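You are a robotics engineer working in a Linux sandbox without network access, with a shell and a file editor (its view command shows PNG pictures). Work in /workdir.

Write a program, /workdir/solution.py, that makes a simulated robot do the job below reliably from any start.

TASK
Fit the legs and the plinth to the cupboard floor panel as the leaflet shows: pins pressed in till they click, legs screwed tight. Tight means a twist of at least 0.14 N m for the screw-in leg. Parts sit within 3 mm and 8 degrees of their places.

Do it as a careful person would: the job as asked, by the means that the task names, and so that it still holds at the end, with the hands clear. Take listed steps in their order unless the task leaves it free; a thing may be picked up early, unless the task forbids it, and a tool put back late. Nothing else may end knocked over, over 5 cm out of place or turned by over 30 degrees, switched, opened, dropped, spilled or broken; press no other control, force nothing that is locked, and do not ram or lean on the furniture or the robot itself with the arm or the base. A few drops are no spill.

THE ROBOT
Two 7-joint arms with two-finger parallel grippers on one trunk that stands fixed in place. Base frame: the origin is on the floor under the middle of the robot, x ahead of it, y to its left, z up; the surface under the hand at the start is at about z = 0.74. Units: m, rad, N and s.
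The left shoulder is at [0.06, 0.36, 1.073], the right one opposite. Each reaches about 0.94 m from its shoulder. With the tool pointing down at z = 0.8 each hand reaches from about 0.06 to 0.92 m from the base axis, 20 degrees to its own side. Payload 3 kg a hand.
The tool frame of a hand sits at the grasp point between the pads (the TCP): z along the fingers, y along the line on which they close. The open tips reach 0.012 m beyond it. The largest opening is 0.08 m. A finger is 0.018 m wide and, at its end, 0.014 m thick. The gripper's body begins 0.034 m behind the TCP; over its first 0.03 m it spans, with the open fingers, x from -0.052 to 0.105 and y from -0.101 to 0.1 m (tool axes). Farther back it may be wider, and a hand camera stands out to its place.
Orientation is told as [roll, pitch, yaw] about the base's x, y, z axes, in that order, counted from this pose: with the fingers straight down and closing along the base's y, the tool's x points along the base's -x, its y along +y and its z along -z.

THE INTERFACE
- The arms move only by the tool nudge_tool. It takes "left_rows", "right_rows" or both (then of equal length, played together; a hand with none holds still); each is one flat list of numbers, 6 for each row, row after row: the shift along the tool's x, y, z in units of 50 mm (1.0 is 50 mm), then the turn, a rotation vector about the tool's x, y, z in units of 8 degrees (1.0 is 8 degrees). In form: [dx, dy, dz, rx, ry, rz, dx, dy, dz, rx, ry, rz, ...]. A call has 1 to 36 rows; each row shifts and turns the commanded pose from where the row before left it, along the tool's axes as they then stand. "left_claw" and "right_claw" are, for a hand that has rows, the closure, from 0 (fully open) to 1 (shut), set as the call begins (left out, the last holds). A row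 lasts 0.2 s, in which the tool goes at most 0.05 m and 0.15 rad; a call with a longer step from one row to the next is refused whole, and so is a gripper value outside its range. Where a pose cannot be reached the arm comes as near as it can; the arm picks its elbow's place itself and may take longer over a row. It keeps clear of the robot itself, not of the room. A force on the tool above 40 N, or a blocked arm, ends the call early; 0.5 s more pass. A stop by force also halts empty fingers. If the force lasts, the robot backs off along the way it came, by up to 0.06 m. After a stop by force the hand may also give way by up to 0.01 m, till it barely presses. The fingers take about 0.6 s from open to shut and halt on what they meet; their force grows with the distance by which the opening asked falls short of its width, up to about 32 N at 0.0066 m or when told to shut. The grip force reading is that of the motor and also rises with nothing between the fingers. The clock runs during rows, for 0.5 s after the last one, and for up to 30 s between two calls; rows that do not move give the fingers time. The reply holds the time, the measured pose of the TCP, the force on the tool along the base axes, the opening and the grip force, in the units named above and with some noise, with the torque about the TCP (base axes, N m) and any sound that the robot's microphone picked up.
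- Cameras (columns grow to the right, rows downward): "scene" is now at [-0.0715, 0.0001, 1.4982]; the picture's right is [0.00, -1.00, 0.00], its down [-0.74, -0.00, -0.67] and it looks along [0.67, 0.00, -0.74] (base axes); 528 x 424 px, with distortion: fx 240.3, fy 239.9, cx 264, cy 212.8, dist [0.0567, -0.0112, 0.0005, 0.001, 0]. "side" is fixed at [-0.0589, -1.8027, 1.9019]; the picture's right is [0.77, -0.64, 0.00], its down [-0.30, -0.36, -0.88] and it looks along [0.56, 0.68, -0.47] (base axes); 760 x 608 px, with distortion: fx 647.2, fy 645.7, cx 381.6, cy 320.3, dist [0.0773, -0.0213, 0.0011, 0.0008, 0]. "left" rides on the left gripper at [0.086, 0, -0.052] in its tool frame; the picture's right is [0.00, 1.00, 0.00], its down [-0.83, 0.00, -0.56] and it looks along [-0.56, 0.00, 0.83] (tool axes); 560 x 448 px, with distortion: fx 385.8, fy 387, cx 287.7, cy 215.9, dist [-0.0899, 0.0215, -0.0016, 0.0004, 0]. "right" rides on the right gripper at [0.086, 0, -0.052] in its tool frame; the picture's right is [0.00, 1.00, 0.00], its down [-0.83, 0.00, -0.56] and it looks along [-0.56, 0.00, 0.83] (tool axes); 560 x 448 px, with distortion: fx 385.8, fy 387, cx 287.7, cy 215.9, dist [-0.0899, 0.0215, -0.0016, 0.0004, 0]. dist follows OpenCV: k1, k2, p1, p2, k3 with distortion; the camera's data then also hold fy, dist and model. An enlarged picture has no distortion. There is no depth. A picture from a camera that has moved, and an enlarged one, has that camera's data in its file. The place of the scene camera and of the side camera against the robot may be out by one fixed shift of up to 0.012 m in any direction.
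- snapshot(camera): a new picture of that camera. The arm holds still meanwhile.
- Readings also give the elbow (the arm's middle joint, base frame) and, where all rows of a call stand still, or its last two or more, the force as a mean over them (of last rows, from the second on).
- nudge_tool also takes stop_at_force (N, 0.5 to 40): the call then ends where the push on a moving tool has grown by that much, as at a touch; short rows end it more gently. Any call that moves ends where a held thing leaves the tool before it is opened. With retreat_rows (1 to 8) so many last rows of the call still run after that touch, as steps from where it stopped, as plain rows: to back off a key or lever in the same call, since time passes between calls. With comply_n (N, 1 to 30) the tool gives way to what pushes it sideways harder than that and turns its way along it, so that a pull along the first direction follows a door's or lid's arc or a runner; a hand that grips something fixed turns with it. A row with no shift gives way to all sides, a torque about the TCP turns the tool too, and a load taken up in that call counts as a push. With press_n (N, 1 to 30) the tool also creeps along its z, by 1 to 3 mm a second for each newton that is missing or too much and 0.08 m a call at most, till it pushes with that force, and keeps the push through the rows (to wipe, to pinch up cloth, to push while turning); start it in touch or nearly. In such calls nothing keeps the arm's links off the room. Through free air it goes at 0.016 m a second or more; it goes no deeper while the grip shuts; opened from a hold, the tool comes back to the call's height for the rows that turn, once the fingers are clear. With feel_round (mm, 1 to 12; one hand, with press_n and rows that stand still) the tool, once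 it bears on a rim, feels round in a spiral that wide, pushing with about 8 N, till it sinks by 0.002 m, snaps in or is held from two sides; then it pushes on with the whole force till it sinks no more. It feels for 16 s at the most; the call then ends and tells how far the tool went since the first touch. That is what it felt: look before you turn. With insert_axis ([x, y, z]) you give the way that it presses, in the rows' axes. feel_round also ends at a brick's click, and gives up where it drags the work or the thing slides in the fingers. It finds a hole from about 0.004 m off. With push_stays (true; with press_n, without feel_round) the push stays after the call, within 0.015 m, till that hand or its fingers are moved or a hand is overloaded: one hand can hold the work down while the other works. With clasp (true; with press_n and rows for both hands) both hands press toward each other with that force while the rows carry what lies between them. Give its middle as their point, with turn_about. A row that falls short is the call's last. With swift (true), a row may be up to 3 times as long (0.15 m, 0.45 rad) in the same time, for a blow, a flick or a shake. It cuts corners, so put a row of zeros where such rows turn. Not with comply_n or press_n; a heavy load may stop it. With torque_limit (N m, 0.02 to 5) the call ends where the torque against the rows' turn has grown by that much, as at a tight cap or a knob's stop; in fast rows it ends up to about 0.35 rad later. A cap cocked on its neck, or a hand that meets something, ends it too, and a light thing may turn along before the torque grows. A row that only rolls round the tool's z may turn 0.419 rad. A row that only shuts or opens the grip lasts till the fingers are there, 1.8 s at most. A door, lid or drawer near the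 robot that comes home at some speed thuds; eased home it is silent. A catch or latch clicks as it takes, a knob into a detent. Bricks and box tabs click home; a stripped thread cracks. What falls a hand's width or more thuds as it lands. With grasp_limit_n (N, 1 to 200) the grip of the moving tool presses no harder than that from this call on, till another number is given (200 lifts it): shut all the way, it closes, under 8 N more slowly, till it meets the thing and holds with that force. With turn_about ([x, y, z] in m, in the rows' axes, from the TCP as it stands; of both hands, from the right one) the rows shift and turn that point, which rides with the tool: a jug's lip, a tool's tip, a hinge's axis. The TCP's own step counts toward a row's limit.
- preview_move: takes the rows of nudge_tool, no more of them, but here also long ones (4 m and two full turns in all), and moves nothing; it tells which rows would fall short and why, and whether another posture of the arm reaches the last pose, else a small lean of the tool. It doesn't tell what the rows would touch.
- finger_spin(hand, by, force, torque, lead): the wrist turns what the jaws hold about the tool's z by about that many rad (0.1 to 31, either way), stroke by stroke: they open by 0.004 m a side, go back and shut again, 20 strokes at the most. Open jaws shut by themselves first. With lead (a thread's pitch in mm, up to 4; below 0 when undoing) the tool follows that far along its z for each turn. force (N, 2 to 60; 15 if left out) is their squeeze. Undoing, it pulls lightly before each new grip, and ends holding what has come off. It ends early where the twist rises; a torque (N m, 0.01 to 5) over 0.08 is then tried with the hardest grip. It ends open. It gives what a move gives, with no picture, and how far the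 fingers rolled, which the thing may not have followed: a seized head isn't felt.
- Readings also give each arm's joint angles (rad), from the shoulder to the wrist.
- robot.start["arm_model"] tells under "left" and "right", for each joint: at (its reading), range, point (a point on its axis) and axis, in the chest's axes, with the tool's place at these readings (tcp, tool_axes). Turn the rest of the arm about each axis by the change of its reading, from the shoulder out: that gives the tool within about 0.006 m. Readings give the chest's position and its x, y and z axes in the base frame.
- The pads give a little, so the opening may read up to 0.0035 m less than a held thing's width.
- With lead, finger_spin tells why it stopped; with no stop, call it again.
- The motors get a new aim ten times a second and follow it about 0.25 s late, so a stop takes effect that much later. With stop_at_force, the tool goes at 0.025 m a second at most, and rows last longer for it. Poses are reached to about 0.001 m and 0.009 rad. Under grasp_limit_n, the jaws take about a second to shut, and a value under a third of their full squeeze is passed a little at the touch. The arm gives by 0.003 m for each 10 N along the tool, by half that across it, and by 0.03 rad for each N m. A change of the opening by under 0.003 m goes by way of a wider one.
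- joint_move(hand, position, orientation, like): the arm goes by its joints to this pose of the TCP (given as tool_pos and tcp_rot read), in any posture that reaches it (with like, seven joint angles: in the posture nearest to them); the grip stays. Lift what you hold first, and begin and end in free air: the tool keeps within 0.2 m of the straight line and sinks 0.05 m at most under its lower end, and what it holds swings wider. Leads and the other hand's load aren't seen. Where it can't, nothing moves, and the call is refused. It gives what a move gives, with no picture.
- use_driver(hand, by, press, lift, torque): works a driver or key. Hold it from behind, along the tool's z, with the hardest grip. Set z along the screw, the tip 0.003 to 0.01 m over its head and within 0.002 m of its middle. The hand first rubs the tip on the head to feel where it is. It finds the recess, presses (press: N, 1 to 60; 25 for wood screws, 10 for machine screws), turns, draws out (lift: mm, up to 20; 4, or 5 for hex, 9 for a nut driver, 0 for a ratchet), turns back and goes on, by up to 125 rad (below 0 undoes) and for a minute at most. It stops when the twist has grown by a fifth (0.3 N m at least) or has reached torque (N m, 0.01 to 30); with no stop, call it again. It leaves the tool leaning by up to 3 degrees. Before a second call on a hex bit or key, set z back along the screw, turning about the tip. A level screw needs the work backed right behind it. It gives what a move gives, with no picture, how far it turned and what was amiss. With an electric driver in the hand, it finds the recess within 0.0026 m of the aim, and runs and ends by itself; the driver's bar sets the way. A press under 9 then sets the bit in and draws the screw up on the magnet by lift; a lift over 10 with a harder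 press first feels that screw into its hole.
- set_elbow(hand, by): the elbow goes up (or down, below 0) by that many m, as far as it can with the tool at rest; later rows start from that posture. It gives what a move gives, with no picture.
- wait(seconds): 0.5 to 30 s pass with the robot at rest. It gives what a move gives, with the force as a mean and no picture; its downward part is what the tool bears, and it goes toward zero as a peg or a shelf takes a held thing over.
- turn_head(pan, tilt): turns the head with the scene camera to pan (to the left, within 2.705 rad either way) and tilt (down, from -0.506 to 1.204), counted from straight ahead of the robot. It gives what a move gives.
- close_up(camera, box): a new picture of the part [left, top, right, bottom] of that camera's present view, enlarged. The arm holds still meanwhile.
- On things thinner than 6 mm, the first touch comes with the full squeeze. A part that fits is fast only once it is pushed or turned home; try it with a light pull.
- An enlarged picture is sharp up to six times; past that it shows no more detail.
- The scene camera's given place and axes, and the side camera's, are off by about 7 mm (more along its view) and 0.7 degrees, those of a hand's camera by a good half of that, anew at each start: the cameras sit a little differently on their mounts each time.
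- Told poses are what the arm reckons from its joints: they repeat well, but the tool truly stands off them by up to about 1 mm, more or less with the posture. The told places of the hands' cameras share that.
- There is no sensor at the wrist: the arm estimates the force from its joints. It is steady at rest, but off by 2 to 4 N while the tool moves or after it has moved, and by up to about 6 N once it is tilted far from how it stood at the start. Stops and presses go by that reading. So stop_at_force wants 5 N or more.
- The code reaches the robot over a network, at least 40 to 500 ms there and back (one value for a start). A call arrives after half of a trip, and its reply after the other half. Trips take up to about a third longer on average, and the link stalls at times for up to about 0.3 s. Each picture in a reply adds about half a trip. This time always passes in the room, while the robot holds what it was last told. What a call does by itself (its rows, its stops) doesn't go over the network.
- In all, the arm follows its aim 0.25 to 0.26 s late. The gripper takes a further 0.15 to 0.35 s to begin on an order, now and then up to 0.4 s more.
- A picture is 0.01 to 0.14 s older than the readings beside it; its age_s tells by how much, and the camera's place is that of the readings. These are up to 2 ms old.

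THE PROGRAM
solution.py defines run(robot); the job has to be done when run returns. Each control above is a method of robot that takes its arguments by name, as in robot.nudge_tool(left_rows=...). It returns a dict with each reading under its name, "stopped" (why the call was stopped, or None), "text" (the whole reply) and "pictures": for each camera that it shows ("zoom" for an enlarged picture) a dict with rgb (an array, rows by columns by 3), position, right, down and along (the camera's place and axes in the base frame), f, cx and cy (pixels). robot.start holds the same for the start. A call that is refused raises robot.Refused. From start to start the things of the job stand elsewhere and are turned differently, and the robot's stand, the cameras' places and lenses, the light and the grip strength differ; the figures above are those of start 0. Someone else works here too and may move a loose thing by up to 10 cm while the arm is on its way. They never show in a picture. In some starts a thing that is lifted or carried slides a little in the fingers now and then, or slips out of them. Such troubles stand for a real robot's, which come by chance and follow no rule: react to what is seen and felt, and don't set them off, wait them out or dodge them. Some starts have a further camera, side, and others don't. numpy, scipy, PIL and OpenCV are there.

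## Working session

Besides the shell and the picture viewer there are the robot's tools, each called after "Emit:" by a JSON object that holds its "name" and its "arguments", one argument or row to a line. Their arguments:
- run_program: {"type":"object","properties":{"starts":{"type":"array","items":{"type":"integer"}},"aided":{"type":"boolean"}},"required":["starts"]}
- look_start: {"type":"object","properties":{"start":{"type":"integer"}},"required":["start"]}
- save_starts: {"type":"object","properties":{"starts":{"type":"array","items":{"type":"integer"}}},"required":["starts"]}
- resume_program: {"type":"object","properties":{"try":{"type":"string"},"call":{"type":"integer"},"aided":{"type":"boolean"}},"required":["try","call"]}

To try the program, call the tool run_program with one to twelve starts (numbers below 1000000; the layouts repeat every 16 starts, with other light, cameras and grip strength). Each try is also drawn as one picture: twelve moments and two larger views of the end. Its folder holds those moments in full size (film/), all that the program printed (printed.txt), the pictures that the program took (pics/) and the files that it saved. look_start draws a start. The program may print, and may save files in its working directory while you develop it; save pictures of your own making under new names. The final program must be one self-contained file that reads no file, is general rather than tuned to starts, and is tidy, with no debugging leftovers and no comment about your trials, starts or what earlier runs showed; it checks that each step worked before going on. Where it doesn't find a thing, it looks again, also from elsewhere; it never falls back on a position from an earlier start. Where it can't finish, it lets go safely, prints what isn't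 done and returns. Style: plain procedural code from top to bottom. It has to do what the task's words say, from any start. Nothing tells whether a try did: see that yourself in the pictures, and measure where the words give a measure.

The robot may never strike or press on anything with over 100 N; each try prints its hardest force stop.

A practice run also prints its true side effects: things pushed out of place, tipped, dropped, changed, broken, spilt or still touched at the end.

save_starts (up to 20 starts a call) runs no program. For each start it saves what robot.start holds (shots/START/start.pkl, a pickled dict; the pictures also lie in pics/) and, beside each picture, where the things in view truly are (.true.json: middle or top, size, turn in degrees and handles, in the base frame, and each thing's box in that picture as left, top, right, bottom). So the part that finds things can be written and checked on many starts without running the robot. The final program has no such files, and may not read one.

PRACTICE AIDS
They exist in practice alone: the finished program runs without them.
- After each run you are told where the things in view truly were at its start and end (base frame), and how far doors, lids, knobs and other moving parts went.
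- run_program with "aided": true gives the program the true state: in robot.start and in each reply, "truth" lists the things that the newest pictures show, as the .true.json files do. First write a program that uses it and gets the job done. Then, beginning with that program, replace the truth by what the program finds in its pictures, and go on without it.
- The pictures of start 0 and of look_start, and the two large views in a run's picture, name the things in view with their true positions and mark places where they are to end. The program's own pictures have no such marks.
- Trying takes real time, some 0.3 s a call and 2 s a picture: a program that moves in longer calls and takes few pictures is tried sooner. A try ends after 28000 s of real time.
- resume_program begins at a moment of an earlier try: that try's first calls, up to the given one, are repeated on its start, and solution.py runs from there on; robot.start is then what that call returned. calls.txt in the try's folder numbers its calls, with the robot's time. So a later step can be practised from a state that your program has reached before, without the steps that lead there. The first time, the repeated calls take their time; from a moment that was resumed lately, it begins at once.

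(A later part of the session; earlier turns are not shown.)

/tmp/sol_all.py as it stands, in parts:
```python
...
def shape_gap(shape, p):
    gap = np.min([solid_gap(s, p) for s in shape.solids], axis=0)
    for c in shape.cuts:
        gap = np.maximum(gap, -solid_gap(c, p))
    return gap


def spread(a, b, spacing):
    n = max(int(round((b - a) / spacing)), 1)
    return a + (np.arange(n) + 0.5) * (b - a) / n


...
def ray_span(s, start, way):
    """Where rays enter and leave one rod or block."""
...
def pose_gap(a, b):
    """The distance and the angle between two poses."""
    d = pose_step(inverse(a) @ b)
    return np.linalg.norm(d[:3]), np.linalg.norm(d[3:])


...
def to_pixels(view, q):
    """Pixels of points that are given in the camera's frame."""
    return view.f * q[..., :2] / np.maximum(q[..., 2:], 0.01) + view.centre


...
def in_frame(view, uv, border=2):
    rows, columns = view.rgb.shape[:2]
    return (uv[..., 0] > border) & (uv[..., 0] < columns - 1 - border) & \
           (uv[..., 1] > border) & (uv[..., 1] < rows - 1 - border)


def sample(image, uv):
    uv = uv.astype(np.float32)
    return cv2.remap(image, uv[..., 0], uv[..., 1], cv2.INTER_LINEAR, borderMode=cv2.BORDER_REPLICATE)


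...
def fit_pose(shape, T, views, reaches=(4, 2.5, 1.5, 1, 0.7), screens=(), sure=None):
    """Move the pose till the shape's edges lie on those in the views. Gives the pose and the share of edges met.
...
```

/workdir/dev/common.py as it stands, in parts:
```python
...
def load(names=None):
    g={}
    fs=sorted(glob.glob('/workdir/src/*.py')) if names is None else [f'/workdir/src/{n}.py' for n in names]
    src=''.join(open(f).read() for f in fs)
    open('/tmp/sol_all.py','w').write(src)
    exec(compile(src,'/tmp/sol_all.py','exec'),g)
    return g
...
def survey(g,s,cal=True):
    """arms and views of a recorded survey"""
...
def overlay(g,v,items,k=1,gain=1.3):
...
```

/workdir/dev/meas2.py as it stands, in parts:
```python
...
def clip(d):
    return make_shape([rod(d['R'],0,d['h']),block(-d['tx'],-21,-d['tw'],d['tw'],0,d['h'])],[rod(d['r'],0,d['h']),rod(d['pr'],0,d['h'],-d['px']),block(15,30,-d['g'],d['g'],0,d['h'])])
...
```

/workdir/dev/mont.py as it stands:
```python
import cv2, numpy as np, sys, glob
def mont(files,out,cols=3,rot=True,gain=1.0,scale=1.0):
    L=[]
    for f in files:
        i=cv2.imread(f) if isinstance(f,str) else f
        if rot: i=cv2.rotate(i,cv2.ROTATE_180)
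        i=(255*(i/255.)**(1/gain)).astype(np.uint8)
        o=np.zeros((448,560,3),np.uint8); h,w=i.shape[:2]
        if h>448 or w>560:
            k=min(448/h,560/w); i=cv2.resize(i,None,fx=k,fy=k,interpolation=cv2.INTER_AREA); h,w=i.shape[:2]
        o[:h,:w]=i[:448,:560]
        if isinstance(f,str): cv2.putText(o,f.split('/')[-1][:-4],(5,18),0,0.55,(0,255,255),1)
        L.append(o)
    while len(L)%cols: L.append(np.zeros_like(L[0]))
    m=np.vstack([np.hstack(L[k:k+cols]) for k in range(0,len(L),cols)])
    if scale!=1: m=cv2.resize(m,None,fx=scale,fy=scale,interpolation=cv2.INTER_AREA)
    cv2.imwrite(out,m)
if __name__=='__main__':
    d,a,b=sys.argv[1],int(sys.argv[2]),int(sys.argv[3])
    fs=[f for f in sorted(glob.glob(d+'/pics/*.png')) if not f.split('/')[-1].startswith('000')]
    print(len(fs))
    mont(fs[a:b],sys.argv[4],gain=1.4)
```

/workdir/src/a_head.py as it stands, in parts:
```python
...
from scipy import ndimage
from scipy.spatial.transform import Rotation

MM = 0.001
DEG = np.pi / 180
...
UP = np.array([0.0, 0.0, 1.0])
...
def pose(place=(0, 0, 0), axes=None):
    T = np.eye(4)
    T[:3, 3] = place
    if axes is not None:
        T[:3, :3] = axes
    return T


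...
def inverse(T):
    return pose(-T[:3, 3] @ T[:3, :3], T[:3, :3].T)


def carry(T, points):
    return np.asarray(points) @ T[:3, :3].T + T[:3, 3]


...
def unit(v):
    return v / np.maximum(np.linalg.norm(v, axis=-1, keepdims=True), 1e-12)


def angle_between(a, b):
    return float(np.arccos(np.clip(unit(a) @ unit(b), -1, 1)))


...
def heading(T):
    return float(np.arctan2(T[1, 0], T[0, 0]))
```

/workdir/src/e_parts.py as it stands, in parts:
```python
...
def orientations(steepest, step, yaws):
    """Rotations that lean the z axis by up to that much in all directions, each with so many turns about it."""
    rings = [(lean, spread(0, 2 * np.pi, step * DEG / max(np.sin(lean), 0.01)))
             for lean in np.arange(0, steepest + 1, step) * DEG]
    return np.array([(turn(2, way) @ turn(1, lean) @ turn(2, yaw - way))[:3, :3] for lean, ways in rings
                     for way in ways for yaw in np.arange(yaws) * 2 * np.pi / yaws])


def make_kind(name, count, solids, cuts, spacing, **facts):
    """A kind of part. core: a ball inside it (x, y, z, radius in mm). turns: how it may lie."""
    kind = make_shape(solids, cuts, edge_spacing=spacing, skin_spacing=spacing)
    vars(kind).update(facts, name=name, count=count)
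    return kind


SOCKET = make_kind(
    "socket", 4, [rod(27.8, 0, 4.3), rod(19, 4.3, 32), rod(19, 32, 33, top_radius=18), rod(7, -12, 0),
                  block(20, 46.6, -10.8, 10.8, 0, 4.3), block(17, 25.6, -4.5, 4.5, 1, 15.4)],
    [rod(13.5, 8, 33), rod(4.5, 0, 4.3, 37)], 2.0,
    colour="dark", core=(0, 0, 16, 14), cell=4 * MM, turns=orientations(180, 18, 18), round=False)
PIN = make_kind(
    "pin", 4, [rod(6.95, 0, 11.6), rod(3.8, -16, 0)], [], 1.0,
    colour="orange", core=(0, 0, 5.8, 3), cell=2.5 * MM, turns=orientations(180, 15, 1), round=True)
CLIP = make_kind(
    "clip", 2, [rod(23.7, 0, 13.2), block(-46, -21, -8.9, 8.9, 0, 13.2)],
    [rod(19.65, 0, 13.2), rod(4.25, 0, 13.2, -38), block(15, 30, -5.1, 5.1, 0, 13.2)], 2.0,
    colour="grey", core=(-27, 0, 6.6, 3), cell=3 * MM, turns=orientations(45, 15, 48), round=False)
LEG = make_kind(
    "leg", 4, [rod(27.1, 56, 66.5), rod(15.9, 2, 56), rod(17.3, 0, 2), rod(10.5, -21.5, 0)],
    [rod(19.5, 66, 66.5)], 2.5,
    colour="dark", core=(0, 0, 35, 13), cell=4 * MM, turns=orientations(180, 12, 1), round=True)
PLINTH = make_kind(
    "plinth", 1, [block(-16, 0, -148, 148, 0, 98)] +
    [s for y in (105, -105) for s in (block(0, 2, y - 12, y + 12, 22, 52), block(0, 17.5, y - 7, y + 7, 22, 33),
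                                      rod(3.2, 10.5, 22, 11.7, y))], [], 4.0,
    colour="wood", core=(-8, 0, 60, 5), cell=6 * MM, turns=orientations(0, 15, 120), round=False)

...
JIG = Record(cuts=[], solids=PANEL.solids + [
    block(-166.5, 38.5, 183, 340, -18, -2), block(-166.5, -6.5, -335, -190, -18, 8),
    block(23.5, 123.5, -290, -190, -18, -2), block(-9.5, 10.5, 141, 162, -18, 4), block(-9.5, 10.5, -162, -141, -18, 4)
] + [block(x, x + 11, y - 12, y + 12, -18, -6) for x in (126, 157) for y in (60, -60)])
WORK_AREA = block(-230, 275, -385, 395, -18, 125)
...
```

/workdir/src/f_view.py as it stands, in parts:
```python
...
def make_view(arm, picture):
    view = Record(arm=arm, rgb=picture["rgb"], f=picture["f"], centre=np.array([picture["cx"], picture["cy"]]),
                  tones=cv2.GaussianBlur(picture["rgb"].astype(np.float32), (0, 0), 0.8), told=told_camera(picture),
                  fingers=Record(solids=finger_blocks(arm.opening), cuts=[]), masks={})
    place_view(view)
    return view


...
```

View /workdir/v/det5.png

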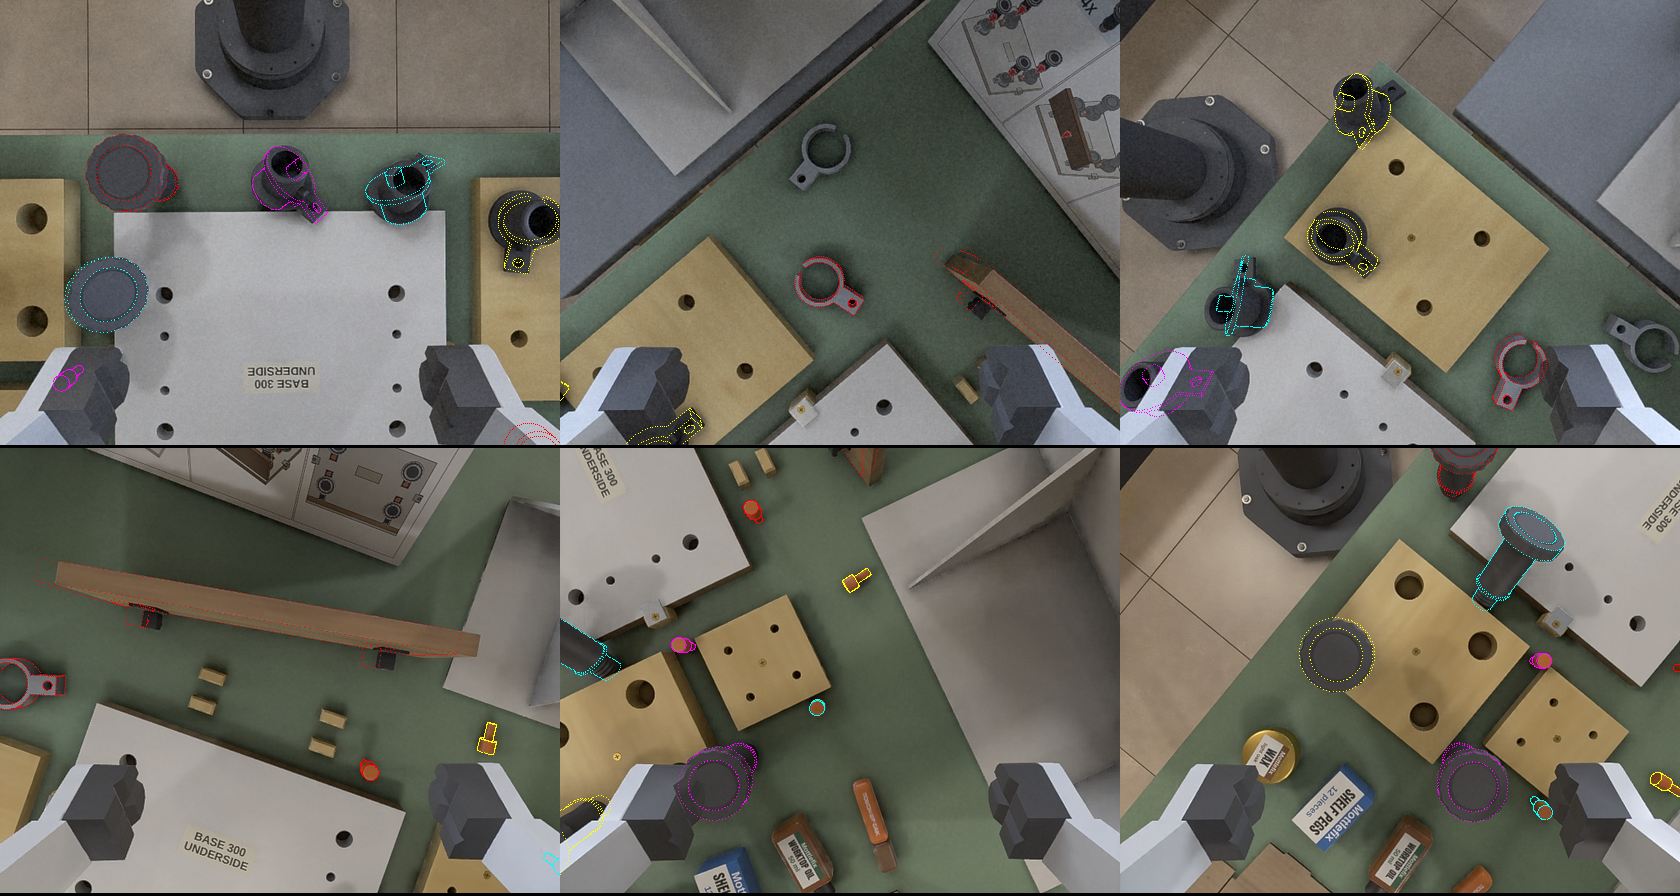

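```bash
cd /workdir; cat > src/g_find.py <<'E'
# ---------------------------------------------------------------- finding parts by their colour and outline

WINDOW = 96
COMPASS = np.array([[np.cos(a), np.sin(a)] for a in spread(0, 2 * np.pi, np.pi / 10)], np.float32)


def colour_mask(tones, white, colour):
    value = (tones / white).mean(axis=2)
    r, g, b = (tones / white / (value[..., None] + 0.04)).transpose(2, 0, 1)
    plain = (g - (r + b) / 2 < 0.08) & (r - b < 0.16)
    mask = {"dark": plain & (value < 0.55), "grey": plain & (value < 0.8), "orange": r - g > 0.55,
            "wood": (r - g > 0.1) & (r - b > 0.25), "green": (g - (r + b) / 2 > 0.08) & (r - g < -0.05)}[colour]
    return cv2.medianBlur(mask.astype(np.uint8), 3)


def signed_gap(mask):
    """Each pixel's distance from the mask's border; below 0 inside."""
    gap = cv2.distanceTransform(1 - mask, cv2.DIST_L2, 3) - cv2.distanceTransform(mask, cv2.DIST_L2, 3)
    return np.clip(gap - 0.5 * np.sign(gap), -200, 200)


def ranges(scene, view, uv):
    """How deep in the view the rays through these pixels first meet one of the shapes."""
    rays = np.c_[(uv.reshape(-1, 2) - view.centre) / view.f, np.ones(uv.size // 2)]
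    depth = np.full(len(rays), 9.0)
    for shape, T in scene:
        eye = inverse(T) @ view.camera
        for s in shape.solids:
            enter, leave = ray_span(s, eye[None, :3, 3], rays @ eye[:3, :3].T)
            depth = np.where((leave > enter) & (enter > 0), np.minimum(depth, enter), depth)
    return depth.reshape(uv.shape[:-1])


def centre_of(thing):
    return carry(thing.pose, thing.kind.middle)


def screens_near(things, place, reach):
    return [(t.kind, t.pose) for t in things if np.linalg.norm(centre_of(t) - place) < t.kind.radius + reach + 0.05]


def windows_on(place, span, colour, views, things, count=6):
    """Cut-outs round a place from the views that show it best, with the colour's border and what is in the way."""
    windows, screens = [], screens_near(things, place, span)
    for view in views:
        q = carry(inverse(view.camera), place)
        if q[2] < 0.02 or not in_frame(view, to_pixels(view, q), -0.5 * span * view.f / q[2]):
            continue
        pitch = 2 * span * view.f / q[2] / WINDOW
        corner = to_pixels(view, q) - pitch * WINDOW / 2
        grid = corner + pitch * np.stack(np.meshgrid(np.arange(WINDOW), np.arange(WINDOW)), -1)
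        coarse = grid[1::3, 1::3]
        blind = ~in_frame(view, coarse) | (ranges(screens + [(view.fingers, view.tool)], view, coarse) < 9)
        depth = np.where(ndimage.binary_dilation(blind), 0, ranges([(JIG, np.eye(4))], view, coarse))
        gap = cv2.GaussianBlur(signed_gap(colour_mask(sample(view.tones, grid), view.arm.white, colour)), (0, 0), 0.7)
        maps = np.dstack([gap, *np.gradient(gap)[::-1], np.kron(depth, np.ones((3, 3)))]).astype(np.float32)
        windows.append(Record(view=view, f=view.f / pitch, centre=(view.centre - corner) / pitch, maps=maps,
                              worth=(depth[8:-8, 8:-8] > q[2]).mean() / np.sqrt(max(pitch, 1) / pitch)))
    return sorted((w for w in windows if w.worth > 0.03), key=lambda w: -w.worth)[:count]


def outline_terms(kind, poses, windows):
    """For many poses: how far the outermost points lie off the colour's border, which of them show, and the slopes."""
    gaps, shown, slopes = [], [], []
    for w in windows:
        seen_as = (inverse(w.view.camera) @ poses).astype(np.float32)
        q = kind.corners @ seen_as[:, :3, :3].transpose(0, 2, 1) + seen_as[:, None, :3, 3]
        outermost = (COMPASS @ (q[..., :2] / q[..., 2:]).transpose(0, 2, 1)).argmax(axis=2)
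        q = np.take_along_axis(q, outermost[..., None], axis=1)
        found = sample(w.maps, to_pixels(w, q))
        normal = unit(found[..., 1:3] + 0.2 * COMPASS)
        slope = w.f / q[..., 2:] * np.dstack([normal, -(normal * q[..., :2]).sum(axis=2) / q[..., 2]])
        own = slope @ seen_as[:, :3, :3]
        gaps.append(found[..., 0])
        shown.append(q[..., 2] < found[..., 3] + 3 * MM)
        slopes.append(np.dstack([own, np.cross(kind.corners[outermost] - kind.middle, own)]))
    return np.hstack(gaps), np.hstack(shown), np.hstack(slopes)


def outline_match(gaps, shown, width=1.5):
    """The share of the outline that lies on the colour's border; what is hidden counts a little against it."""
    met = (shown * np.exp(-0.5 * (gaps / width) ** 2)).sum(axis=1) - (shown & (gaps > 3 * width)).sum(axis=1)
    return met / (shown.sum(axis=1) + 0.15 * (~shown).sum(axis=1) + 3)


def fit_outlines(kind, poses, windows):
    """Move many rough poses till their outlines lie on the colour's border; gives the best unlike ones."""
    damping = np.diag(1 / np.r_[[0.12 * kind.radius] * 3, [0.14] * 3] ** 2)
    for width in (10, 8, 7, 6, 5, 4, 4, 3, 3, 2.5, 2, 2, 2, 1.5, 1.5):
        gaps, shown, slopes = outline_terms(kind, poses, windows)
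        keep = np.argsort(-outline_match(gaps, shown, width))[:max(int(len(poses) * (0.75 if width < 7 else 1)), 24)]
        poses, gaps, shown, slopes = poses[keep], gaps[keep], shown[keep], slopes[keep]
        weight = shown / (1 + (gaps / width) ** 2) ** np.where(gaps > 0, 0.7, 2) / width ** 2
        weighted = slopes.transpose(0, 2, 1) * weight[:, None]
        step = -np.linalg.solve(weighted @ slopes + damping, weighted @ gaps[..., None])[..., 0]
        middles = (poses[:, :3, :3] @ (kind.middle + step[:, :3])[..., None])[..., 0] + poses[:, :3, 3]
        poses[:, :3, :3] = poses[:, :3, :3] @ Rotation.from_rotvec(step[:, 3:]).as_matrix()
        poses[:, :3, 3] = middles - poses[:, :3, :3] @ kind.middle
    match = outline_match(*outline_terms(kind, poses, windows)[:2])
    best = []
    for i in np.argsort(-match):
        if match[i] > max(match.max() - 0.12, 0.25) and all(mismatch(kind, poses[i], T)[1] > 20 * DEG for T in best):
            best.append(poses[i])
    return best[:3]


def mismatch(kind, A, B):
    """The distance and the angle between two poses of a part, leaving out a round part's turn about its axis."""
    return np.linalg.norm(A[:3, 3] - B[:3, 3]), angle_between(A[:3, 2], B[:3, 2]) if kind.round else pose_gap(A, B)[1]


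def sighting(kind, T, windows, things, sure=None):
    """A part as the windows show it near that pose: fitted to the edges, with a grade (1 at best)."""
    screens = screens_near(things, carry(T, kind.middle), kind.radius) + [(JIG, np.eye(4))]
    T, edges = fit_pose(kind, T, [w.view for w in windows], (2.5, 1.5, 1, 0.7), screens, sure)
    outline = float(outline_match(*outline_terms(kind, T[None], windows)[:2])[0])
    return Record(kind=kind, pose=T, grade=0.6 * outline + 0.4 * edges, goal=None, outline=outline, edges=edges)


def core_places(kind, views, things, area):
    """Places in the area where all views allow a ball of the kind's colour as big as its core; the likeliest first."""
    ticks = [np.arange(a, b, kind.cell, dtype=np.float32) for a, b in zip(area.lo, area.hi)]
    points = np.stack(np.meshgrid(*ticks, indexing="ij"), -1).reshape(-1, 3)
    doubt, votes = np.full(len(points), 0.2), np.full(len(points), 0.3)
    alive = np.arange(len(points))
    for view in views:
        gap = signed_gap(colour_mask(view.tones, view.arm.white, kind.colour))
        coarse = np.stack(np.meshgrid(*[np.arange(2, n + 4, 4) for n in gap.shape[::-1]]), -1)
        solid = np.minimum(ndimage.minimum_filter(ranges([(view.fingers, view.tool)], view, coarse), 5),
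                           ranges([(JIG, np.eye(4))] + [(t.kind, t.pose) for t in things], view, coarse))
        q = carry(inverse(view.camera).astype(np.float32), points[alive])
        uv = to_pixels(view, q)
        inside = in_frame(view, uv)
        (u, v), depth = (uv[inside] + 0.5).astype(int).T, q[inside, 2]
        clear = depth < solid[v // 4, u // 4]
        shown = alive[inside][clear]
        doubt[shown] += np.clip((gap[v, u] * depth / view.f + kind.core[3] * MM) / (1.5 * kind.cell), 0, 1)[clear]
        votes[shown] += 1
        alive = alive[doubt[alive] < 3]
    doubt = np.where(doubt < 3, doubt / votes, 1).reshape([len(t) for t in ticks])
    crowded = ndimage.uniform_filter((doubt < 0.3) * 1.0, int(3 * kind.radius / kind.cell))
    rank = (ndimage.uniform_filter(doubt, 3) + 3 * crowded).ravel()
    chosen = np.flatnonzero(doubt < 0.3)
    return points[chosen[np.argsort(rank[chosen])]].astype(float)


def find_parts(kinds, views, things, area=WORK_AREA):
    """Parts of these kinds (all of one colour) that the views show in the area and that are not known yet."""
    wanted = {k.name: k.count - sum(t.kind is k for t in things) for k in kinds}
    kinds = [k for k in kinds if wanted[k.name] > 0]
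    places, found, pick = core_places(kinds[0], views, things, area), [], np.random.default_rng(0)
    span = 1.6 * max(k.radius for k in kinds)
    for _ in range(2 * sum(wanted.values()) + 6):
        if not len(places) or all(sum(t.kind is k and t.grade > 0.7 for t in found) >= wanted[k.name] for k in kinds):
            break
        spent = np.linalg.norm(places - places[0], axis=1) < 0.35 * span
        windows = windows_on(places[spent].mean(axis=0), span, kinds[0].colour, views, things + found)
        seen = []
        for kind in kinds if windows else []:
            poses = np.array([pose(pick.choice(places[spent]) - R @ kind.core[:3] * MM, R) for R in kind.turns])
            seen += [sighting(kind, T, windows, things + found) for T in fit_outlines(kind, poses, windows)]
        best = max(seen, key=lambda t: t.grade, default=None)
        if best and best.grade > 0.3:
            found.append(best)
            spent |= shape_gap(best.kind, carry(inverse(best.pose), places)) < 12 * MM
        places = places[~spent]
    found.sort(key=lambda t: -t.grade)
    return found


E
python - <<'E'
s=open('/workdir/src/e_parts.py').read()
s=s.replace('''    vars(kind).update(facts, name=name, count=count)
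''','''    corners = kind.edges[ConvexHull(kind.edges).vertices]
    vars(kind).update(facts, name=name, count=count, corners=corners[::len(corners) // 100 + 1].astype(np.float32))
''')
s=s.replace("orientations(180, 18, 18)","orientations(180, 36, 9)").replace("orientations(180, 15, 1)","orientations(180, 22.5, 1)").replace("orientations(45, 15, 48)","orientations(25, 25, 16)").replace("orientations(180, 12, 1)","orientations(180, 18, 1)").replace("orientations(0, 15, 120)","orientations(0, 15, 72)")
open('/workdir/src/e_parts.py','w').write(s)
s=open('/workdir/src/a_head.py').read()
s=s.replace("from scipy.spatial.transform","from scipy.spatial import ConvexHull\nfrom scipy.spatial.transform")
open('/workdir/src/a_head.py','w').write(s)
s=open('/workdir/src/f_view.py').read()
s=s.replace(", masks={})",")")
open('/workdir/src/f_view.py','w').write(s)
E
cd dev; cat > t_det.py <<'E'
from common import *
g=load();globals().update(g)
def truths(s,views,a):
    th={}
    for v in views:
        for t in v.truth or []: th[(t['name'],tuple(np.round(t['centre'],2)))]=t
    return list(th.values())
for s in map(int,sys.argv[1:]):
    arms,views=survey(g,s);things=[];T=truths(s,views,arms['left']);print('START',s);allf=[]
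    for kinds in ([PLINTH],[LEG,SOCKET],[CLIP],[PIN]):
        t0=time.time();F=find_parts(kinds,views,things);dt=time.time()-t0
        for kind in kinds:
            f=[t for t in F if t.kind is kind];things+=f[:kind.count]
            line=[]
            for t in f:
                c=carry(arms['left'].bench@t.pose,kind.middle)
                d=min([np.linalg.norm(c-x['centre']) for x in T if kind.name in x['name']]+[9])
                line.append('(%d,%d,%d t%d y%d o%.2f e%.2f d%d)'%(*(t.pose[:3,3]*1000),angle_between(t.pose[:3,2],UP)/DEG,heading(t.pose)/DEG,t.outline,t.edges,d*1000))
            print('  %s %.1fs'%(kind.name,dt),' '.join(line),flush=True)
    pickle.dump([(t.kind.name,t.pose,t.grade) for t in things],open(f'/tmp/things{s}.pkl','wb'))
    mont([overlay(g,v,[(t.kind,t.pose) for t in things]) for v in views if v.tag in('near','far','farside','nearside')],f'/workdir/v/det{s}.png',cols=3,rot=False)
E
export OMP_NUM_THREADS=1 OPENBLAS_NUM_THREADS=1; python t_det.py 5 1
```

```text
START 5
  plinth 3.0s (-39,-262,-70 t24 y84 o0.77 e0.21 d367) (-110,236,-135 t60 y-29 o0.74 e0.22 d421) (-140,314,-19 t1 y93 o0.70 e0.18 d460) (-81,-361,12 t33 y-8 o0.68 e0.21 d463) (95,-201,-61 t20 y-68 o0.71 e0.15 d242) (-139,244,28 t41 y76 o0.68 e0.15 d390) (153,-275,27 t29 y-33 o0.66 e0.15 d285) (78,226,-28 t7 y-125 o0.54 e0.19 d253)
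  leg 13.7s (-164,-108,3 t1 y-38 o0.84 e0.44 d1) (-68,-168,7 t40 y-21 o0.84 e0.20 d3) (13,-315,2 t1 y-22 o0.72 e0.38 d1) (283,429,41 t108 y0 o0.52 e0.40 d444) (-130,-302,11 t2 y-54 o0.36 e0.54 d5) (-285,-19,-7 t120 y-146 o0.46 e0.21 d111) (-162,-108,11 t3 y25 o0.36 e0.28 d9) (-255,30,95 t51 y27 o0.41 e0.21 d130)
  socket 13.7s (-162,1,-4 t27 y48 o0.94 e0.61 d1) (-151,107,-4 t18 y136 o0.88 e0.52 d1) (-185,324,-4 t25 y147 o0.73 e0.55 d9) (-125,213,-9 t29 y-1 o0.77 e0.35 d6) (-126,-299,58 t77 y-67 o0.67 e0.33 d326) (-126,-305,45 t59 y31 o0.62 e0.32 d321) (-176,230,172 t99 y-171 o0.53 e0.31 d174) (-198,322,5 t108 y65 o0.52 e0.28 d9) (22,-331,76 t102 y-114 o0.52 e0.22 d392) (-176,329,67 t87 y-135 o0.44 e0.28 d62) (-4,-298,99 t64 y96 o0.40 e0.30 d367) (-230,-18,46 t31 y69 o0.43 e0.20 d89)
  clip 7.3s (91,236,-17 t0 y107 o0.79 e0.66 d3) (-90,-106,-10 t87 y0 o0.57 e0.25 d391) (-125,215,16 t45 y173 o0.47 e0.31 d207) (-73,-132,31 t50 y158 o0.51 e0.25 d397) (-171,0,0 t110 y-168 o0.52 e0.19 d336) (-164,115,-3 t27 y147 o0.50 e0.19 d273) (117,207,92 t83 y-91 o0.47 e0.21 d100)
  pin 5.8s (118,-374,80 t66 y-1 o0.53 e0.61 d112) (12,-192,-1 t0 y25 o0.46 e0.53 d2) (129,-104,-1 t0 y19 o0.48 e0.43 d2) (120,-362,86 t8 y3 o0.44 e0.37 d110) (102,-296,5 t133 y-32 o0.39 e0.34 d14)
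START 1
  plinth 3.6s (172,-44,-43 t11 y7 o0.73 e0.21 d63) (-33,165,-53 t16 y-105 o0.72 e0.21 d242) (-16,227,8 t22 y61 o0.68 e0.19 d274) (-38,-270,-63 t20 y-99 o0.68 e0.19 d321) (-129,348,-61 t19 y83 o0.66 e0.18 d443) (84,-240,31 t9 y-170 o0.60 e0.16 d248) (140,-20,-17 t5 y-178 o0.56 e0.17 d21) (-123,247,-135 t60 y-36 o0.40 e0.22 d401)
  leg 9.9s (168,-319,3 t2 y-8 o0.75 e0.49 d0) (38,-166,2 t0 y-18 o0.79 e0.38 d0) (-182,-168,2 t0 y13 o0.73 e0.38 d1) (-59,-327,128 t152 y-61 o0.64 e0.34 d79) (188,411,137 t109 y-42 o0.71 e0.18 d207) (-59,-347,85 t112 y-57 o0.59 e0.34 d52) (197,307,4 t84 y-6 o0.53 e0.24 d55) (-229,33,107 t95 y-12 o0.55 e0.18 d170) (-237,-23,79 t75 y4 o0.49 e0.18 d170) (275,-317,49 t95 y19 o0.45 e0.14 d102)
  socket 9.9s (-166,125,-4 t27 y23 o0.91 e0.46 d1) (-38,-315,52 t59 y101 o0.66 e0.24 d452) (255,-298,22 t111 y-74 o0.64 e0.13 d539) (175,-314,93 t23 y13 o0.56 e0.22 d538) (-29,-307,56 t88 y89 o0.48 e0.22 d454) (20,-150,-2 t90 y88 o0.44 e0.23 d319) (-228,39,69 t90 y164 o0.44 e0.17 d142)
  clip 5.6s (95,198,-17 t0 y-51 o0.86 e0.54 d1) (30,-149,-24 t60 y-168 o0.59 e0.65 d363) (-180,-222,150 t61 y29 o0.51 e0.29 d544) (-173,124,8 t57 y162 o0.54 e0.24 d262) (-168,126,-3 t43 y-170 o0.44 e0.25 d257)
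  pin 4.9s (204,18,-10 t3 y-1 o0.49 e0.41 d7) (108,-387,16 t36 y15 o0.45 e0.32 d86) (65,-103,2 t26 y32 o0.42 e0.28 d0) (196,-222,-1 t2 y10 o0.32 e0.27 d1)
```

```bash
cd /workdir; grep -h -i "reach\|approached" runs/00[2-7]*/printed.txt runs/010*/out.txt 2>/dev/null | cut -c1-420 | head -8; python - <<'E'
import pickle,numpy as np
st=pickle.load(open('/workdir/shots/0/start.pkl','rb'))
print(st.keys());print(st['arm_model']['left']['range'],st['arm_model']['right']['range'])
E
cat dev/m_leaf.py
```

```text
go err [-6.7 -6.4  1.1] r [185.3 -98.8 184.6] F [-0.2, 0.2, 0.9] o 0.08 0.0 t 130.2 ['right hand out of reach, approached as far as the arm can: row 27 (row 27: the arm is stretched; short by 0.009 m and 0.052 rad)']
dict_keys(['stopped', 'text', 'time', 'left_tool_pos', 'left_tcp_rot', 'left_wrist_force', 'left_wrist_torque', 'left_opening', 'left_finger_force', 'left_joint angles', 'left_elbow', 'right_tool_pos', 'right_tcp_rot', 'right_wrist_force', 'right_wrist_torque', 'right_opening', 'right_finger_force', 'right_joint angles', 'right_elbow', 'chest position', 'chest axes', 'head pan, tilt', 'pictures', 'arm_model'])
[[-2.86234, 2.86234], [-1.72788, 1.72788], [-2.86234, 2.86234], [0.10472, 3.03687], [-2.86234, 2.86234], [-0.57596, 3.12414], [-3.64774, 2.07694]] [[-2.86234, 2.86234], [-1.72788, 1.72788], [-2.86234, 2.86234], [0.10472, 3.03687], [-2.86234, 2.86234], [-0.57596, 3.12414], [-3.64774, 2.07694]]
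from common import *
g=load();globals().update(g)
from scipy.optimize import minimize
ims=[]
for s in (8,6,12,1):
    arms,V=survey(g,s)
    V=[v for v in V if v.tag in('far','farside','over','cal0')]
    S=make_shape([block(0,0.5,-200,200,0,250)],edge_spacing=6,skin_spacing=50)
    def P(p): return pose(np.array(p[:3])*MM)@turn(2,p[3]*DEG)@turn(1,p[4]*DEG)
    def score(p,sig):
        sh=make_shape([block(0,0.5,-p[5],p[5],0,250)],edge_spacing=8,skin_spacing=100);T=P(p);tot=0
        for v in V:
            uv=project(v,carry(T,sh.edges));ok=in_frame(v,uv)
            if ok.any(): tot+=sample(v.G[sig],uv[ok][None]).sum()
        return -tot
    for v in V:
        t=v.tones;gr=((t[...,1]>t[...,0]*1.08)&(t[...,1]>t[...,2]*1.08)).astype(np.float32)
        w=white_mask(v)
        v.G={s_:cv2.GaussianBlur(gr,(0,0),s_)*cv2.GaussianBlur((t.mean(2)>60)*(1-gr),(0,0),s_) for s_ in (6,2)}
    best=None
    for yaw in (0,6,12):
      for x0 in (290,320):
        p=[x0,90,0,yaw,20,190]
        for sig in (6,2): r=minimize(score,p,args=(sig,),method='Nelder-Mead',options=dict(initial_simplex=np.vstack([p,p+np.diag([10,10,10,3,5,10.])*sig/6]),maxfev=300));p=r.x
        if best is None or r.fun<best.fun: best=r
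    print(s,np.round(best.x,1),best.fun)
    sh=make_shape([block(0,0.5,-best.x[5],best.x[5],0,250)],edge_spacing=3,skin_spacing=100)
    ims+=[overlay(g,v,[(sh,P(best.x))]) for v in V if (v.tag,v.arm.hand) in (('far','right'),('farside','left'),('over','right'))]
mont(ims,'../v/a.png',cols=3,rot=False,scale=0.75)
```

```bash
cd /workdir; cat runs/010_start3/out.txt | cut -c1-330 | head -90
```

```text
pre [-17.807 218.155  -1.02    9.58    0.947 102.796] 0.89 [-0.045  0.071 -0.006 -0.964  0.742  1.237] 0.88
go err [ 0.3 -0.2  0.1] l [-17.5 217.8  25.1] F [1.0, -0.1, 0.7] o 0.055 0.1 t 8.5 
stay l [-17.3 217.5  26.9] F [-1.6, 1.2, 4.3] o 0.0374 23.0 t 10.4 
held: was [ 0.8 -0.5 27.9] now [ 1.7  0.1 26.8] turn [71. 10. 16.] 0.72
go err [ 1.  -0.1  2.8] l [ 62.7 104.2  45.7] F [-1.1, 1.8, 4.7] o 0.0374 22.8 t 19.3 
go err [ 2.  -0.4 21.2] l [ 63.7 103.9  44.1] F [1.7, -0.8, 0.5] o 0.0374 22.7 t 20.6 ["stopped in row 3 (left hand): the force on the tool changed by as much as was asked; the commanded pose now lies on the row's line, as far along as the tool got"]
socket over goal [-3.094  0.635 17.209]
go err [ 7.8 -1.6 21.1] l [ 69.5 102.7  40. ] F [-3.1, 4.7, 32.8] o 0.0374 23.3 t 22.5 
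socket over goal [-10.482   2.273  13.211]
go err [ 3.2 -0.7  6. ] l [ 64.9 103.6  41.5] F [1.9, 0.0, 7.9] o 0.0374 22.8 t 23.3 
go err [ 3.1 -0.8  3.8] l [ 64.8 103.5  42.5] F [-0.4, -0.4, 8.0] o 0.0374 23.2 t 24.1 
go err [ 2.3 -0.5  1.8] l [ 64.  103.8  43.8] F [0.4, -0.4, 2.2] o 0.0374 22.9 t 24.9 
stay l [ 64.  103.8  43.7] F [1.3, -0.5, 3.5] o 0.0566 0.1 t 26.1 
go err [-1.  -0.  -0.6] l [ 60.7 104.3 111.4] F [1.2, -0.4, -0.6] o 0.0566 0.1 t 27.2 
placed [  0.138   0.111   1.51    8.142   3.182 -26.605] 0.8539752530892576
   truth [([0.693, 0.085, 0.769], 89.0, 0)]
pre [-125.969  218.322   -0.869    9.364    0.279  -88.034] 0.86 [0.059 0.051 0.053 0.062 0.349 0.592] 0.86
go err [ 2.5  0.4 -6.9] l [-123.4  218.5   18.3] F [-0.4, 0.9, 0.9] o 0.055 0.1 t 37.0 
stay l [-123.4  218.5   18.2] F [0.1, -0.9, -0.2] o 0.0451 22.9 t 38.9 
held: was [-0.1 -3.2 18.9] now [ 1.4 -3.9 18.6] turn [67.  4. -1.] 0.73
go err [ 3.2 -0.3  2.4] l [-54.9 104.8  37.2] F [2.1, 4.4, 17.8] o 0.0451 23.3 t 43.6 
go err [ 3.9  1.  20.1] l [-54.2 106.1  34.9] F [0.9, 0.1, -0.2] o 0.0451 22.4 t 44.8 ["stopped in row 3 (left hand): the force on the tool changed by as much as was asked; the commanded pose now lies on the row's line, as far along as the tool got"]
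socket over goal [ 3.572  0.886 16.192]
go err [ 7.5 -0.8 19.6] l [-50.6 104.3  30.4] F [1.4, 4.3, 34.5] o 0.0451 23.0 t 46.8 
socket over goal [ 6.413 -1.159 11.873]
go err [4.7 0.7 4.6] l [-53.4 105.8  32.9] F [1.4, 0.9, 5.9] o 0.0451 23.2 t 47.5 
go err [3.6 0.3 3.3] l [-54.5 105.4  33.8] F [0.5, 0.9, 3.9] o 0.0451 23.1 t 48.3 
stay l [-54.2 105.4  33.8] F [0.4, 1.5, -1.6] o 0.0563 0.1 t 49.9 
go err [5.5 1.8 1.1] l [-52.6 106.9 101.6] F [0.8, 0.7, -1.9] o 0.0563 0.1 t 50.9 
placed [  0.165   0.556   1.445  10.441   1.966 -25.782] 0.8637356167350814
   truth [([0.589, 0.084, 0.769], -91.0, 0)]
pre [  92.069 -175.48    -0.77     0.717  -22.409    3.125] 0.97 [ 0.64   0.056 -1.421 -0.215 -2.145 43.957] 0.96
go err [0.1 0.5 4.2] r [  92.6 -175.    13. ] F [-4.3, -1.1, 9.4] o 0.0346 0.0 t 61.2 
stay r [  93.4 -173.6   13.6] F [-0.1, 1.9, 8.0] o 0.0125 22.8 t 62.5 
held: was [ 0.8 -1.9 15.8] now [-0.4  0.3 15.6] turn [-0.  2.  0.] 0.85
go err [0.3 0.5 0.4] r [ 25.6 105.2  41.4] F [-1.2, 0.6, 0.9] o 0.0125 23.1 t 68.2 
go err [ 0.4  0.6 10.6] r [ 25.7 105.3  28.6] F [0.6, 0.6, -2.9] o 0.0125 22.6 t 70.0 ["stopped in row 5 (right hand): the force on the tool changed by as much as was asked; the commanded pose now lies on the row's line, as far along as the tool got"]
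pin over goal [0.458 0.644 8.559]
stay r [ 25.  104.5  23.1] F [1.1, 0.7, -1.1] o 0.0128 22.8 t 80.8 ['the right tool went since the first touch: [-0.0011, -0.0008, -0.0033]', 'stopped in row 3 (right hand): it sank and bears again, or is held from two sides; the commanded pose is now the measured one']
pin over goal [-0.104  0.045  3.054]
stay r [ 26.7 105.3  18.1] F [-3.8, -2.9, 18.2] o 0.0128 22.6 t 81.9 ['heard: snap']
pin over goal [ 1.668  0.831 -2.045]
   truth [([0.667, 0.085, 0.761], 74.0, 4)]
go err [  1.7   0.8 -13.9] r [ 26.7 105.3  18.1] F [4.4, 3.1, 3.2] o 0.0128 22.5 t 82.8 
stay r [ 26.6 105.2  17.9] F [0.4, 0.8, 0.6] o 0.0317 0.1 t 84.5 
go err [  0.   -0.4 -16.3] r [ 25.  104.1  65.6] F [0.3, 0.7, 0.6] o 0.0317 0.1 t 85.4 
   truth [([0.666, 0.085, 0.761], 74.0, 2)]
ease (array([[0.258, 0.229, 0.092, 2.259, 1.611, 1.069, 0.705]]), array([0.658])) (array([[ 0.397,  0.213,  0.092,  2.19 ,  1.508,  0.859, -2.248]]), array([0.727]))
go err [-0.1 -0.3  0.7] r [-100.1  -15.5  217.2] F [-1.4, 3.9, 0.5] o 0.0077 0.1 t 98.0 
go err [7.  3.3 1.4] l [-93.   65.6 257.4] F [2.5, 3.2, -2.2] o 0.0323 0.0 t 102.4 
go err [5.6 2.9 2.3] l [-94.4  13.3 228.3] F [3.8, 4.7, -1.9] o 0.0323 0.0 t 104.4 
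go err [6.9 3.3 1.9] l [-93.1  65.6 257.9] F [3.4, 1.9, -2.8] o 0.0323 0.0 t 105.8 
ease (array([[0.333, 0.171, 0.096, 2.247, 1.391, 0.845, 0.929]]), array([0.67])) (array([[ 0.397,  0.213,  0.092,  2.19 ,  1.508,  0.859, -2.248]]), array([0.727]))
go err [-0.5 -0.5 -0. ] r [-100.5  -15.   217.9] F [0.1, 3.0, 0.9] o 0.0077 0.0 t 106.9 
go err [6.8 3.5 1.8] l [-93.2  65.8 257.8] F [3.0, 3.7, -3.4] o 0.0323 0.2 t 107.7 
go err [5.9 2.6 2.2] l [-94.1  13.  228.2] F [2.3, 2.5, -2.3] o 0.0323 0.3 t 109.5 
go err [7.3 3.2 2.2] l [-92.7  65.5 258.2] F [4.3, 3.0, -3.4] o 0.0323 0.3 t 110.7 
ease (array([[0.4  , 0.146, 0.099, 2.233, 1.055, 0.69 , 1.246]]), array([0.684])) (array([[ 0.397,  0.213,  0.092,  2.19 ,  1.508,  0.859, -2.248]]), array([0.727]))
go err [-0.1 -0.3  0.7] r [-100.1  -13.7  219.8] F [-0.6, 1.8, 1.4] o 0.0077 0.1 t 111.7 
go err [7.2 3.2 2.1] l [-92.8  65.5 258.1] F [1.9, 4.2, -0.4] o 0.0323 0.0 t 112.5 
go err [5.8 3.2 2.1] l [-94.2  13.6 228.1] F [2.3, 4.0, -0.4] o 0.0323 0.1 t 114.3 
go err [7.3 3.5 1.3] l [-92.7  65.8 257.3] F [4.1, 2.2, -1.6] o 0.0323 0.1 t 115.5 
(array([[ 0.285,  1.296,  0.093,  0.55 , -0.09 ,  1.407, -3.339]]), array([-1.]))
go err [-6.7 -6.4  1.1] r [185.3 -98.8 184.6] F [-0.2, 0.2, 0.9] o 0.08 0.0 t 130.2 ['right hand out of reach, approached as far as the arm can: row 27 (row 27: the arm is stretched; short by 0.009 m and 0.052 rad)']
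go err [-7.  -5.8  1.2] r [185.  -98.2 134.7] F [0.0, 0.1, 2.2] o 0.08 0.0 t 131.4 
(array([[ 0.261,  1.277,  0.094,  0.55 , -0.091,  1.39 , -2.661]]), array([-1.]))
go err [-8.1 -5.7  0.7] r [ 187.  -115.2  184.2] F [1.3, -0.2, -0.4] o 0.08 0.0 t 133.1 
go err [-8.1 -6.1  1.9] r [ 187.  -115.6  135.4] F [-0.7, -0.4, -0.1] o 0.08 0.0 t 134.9 
```

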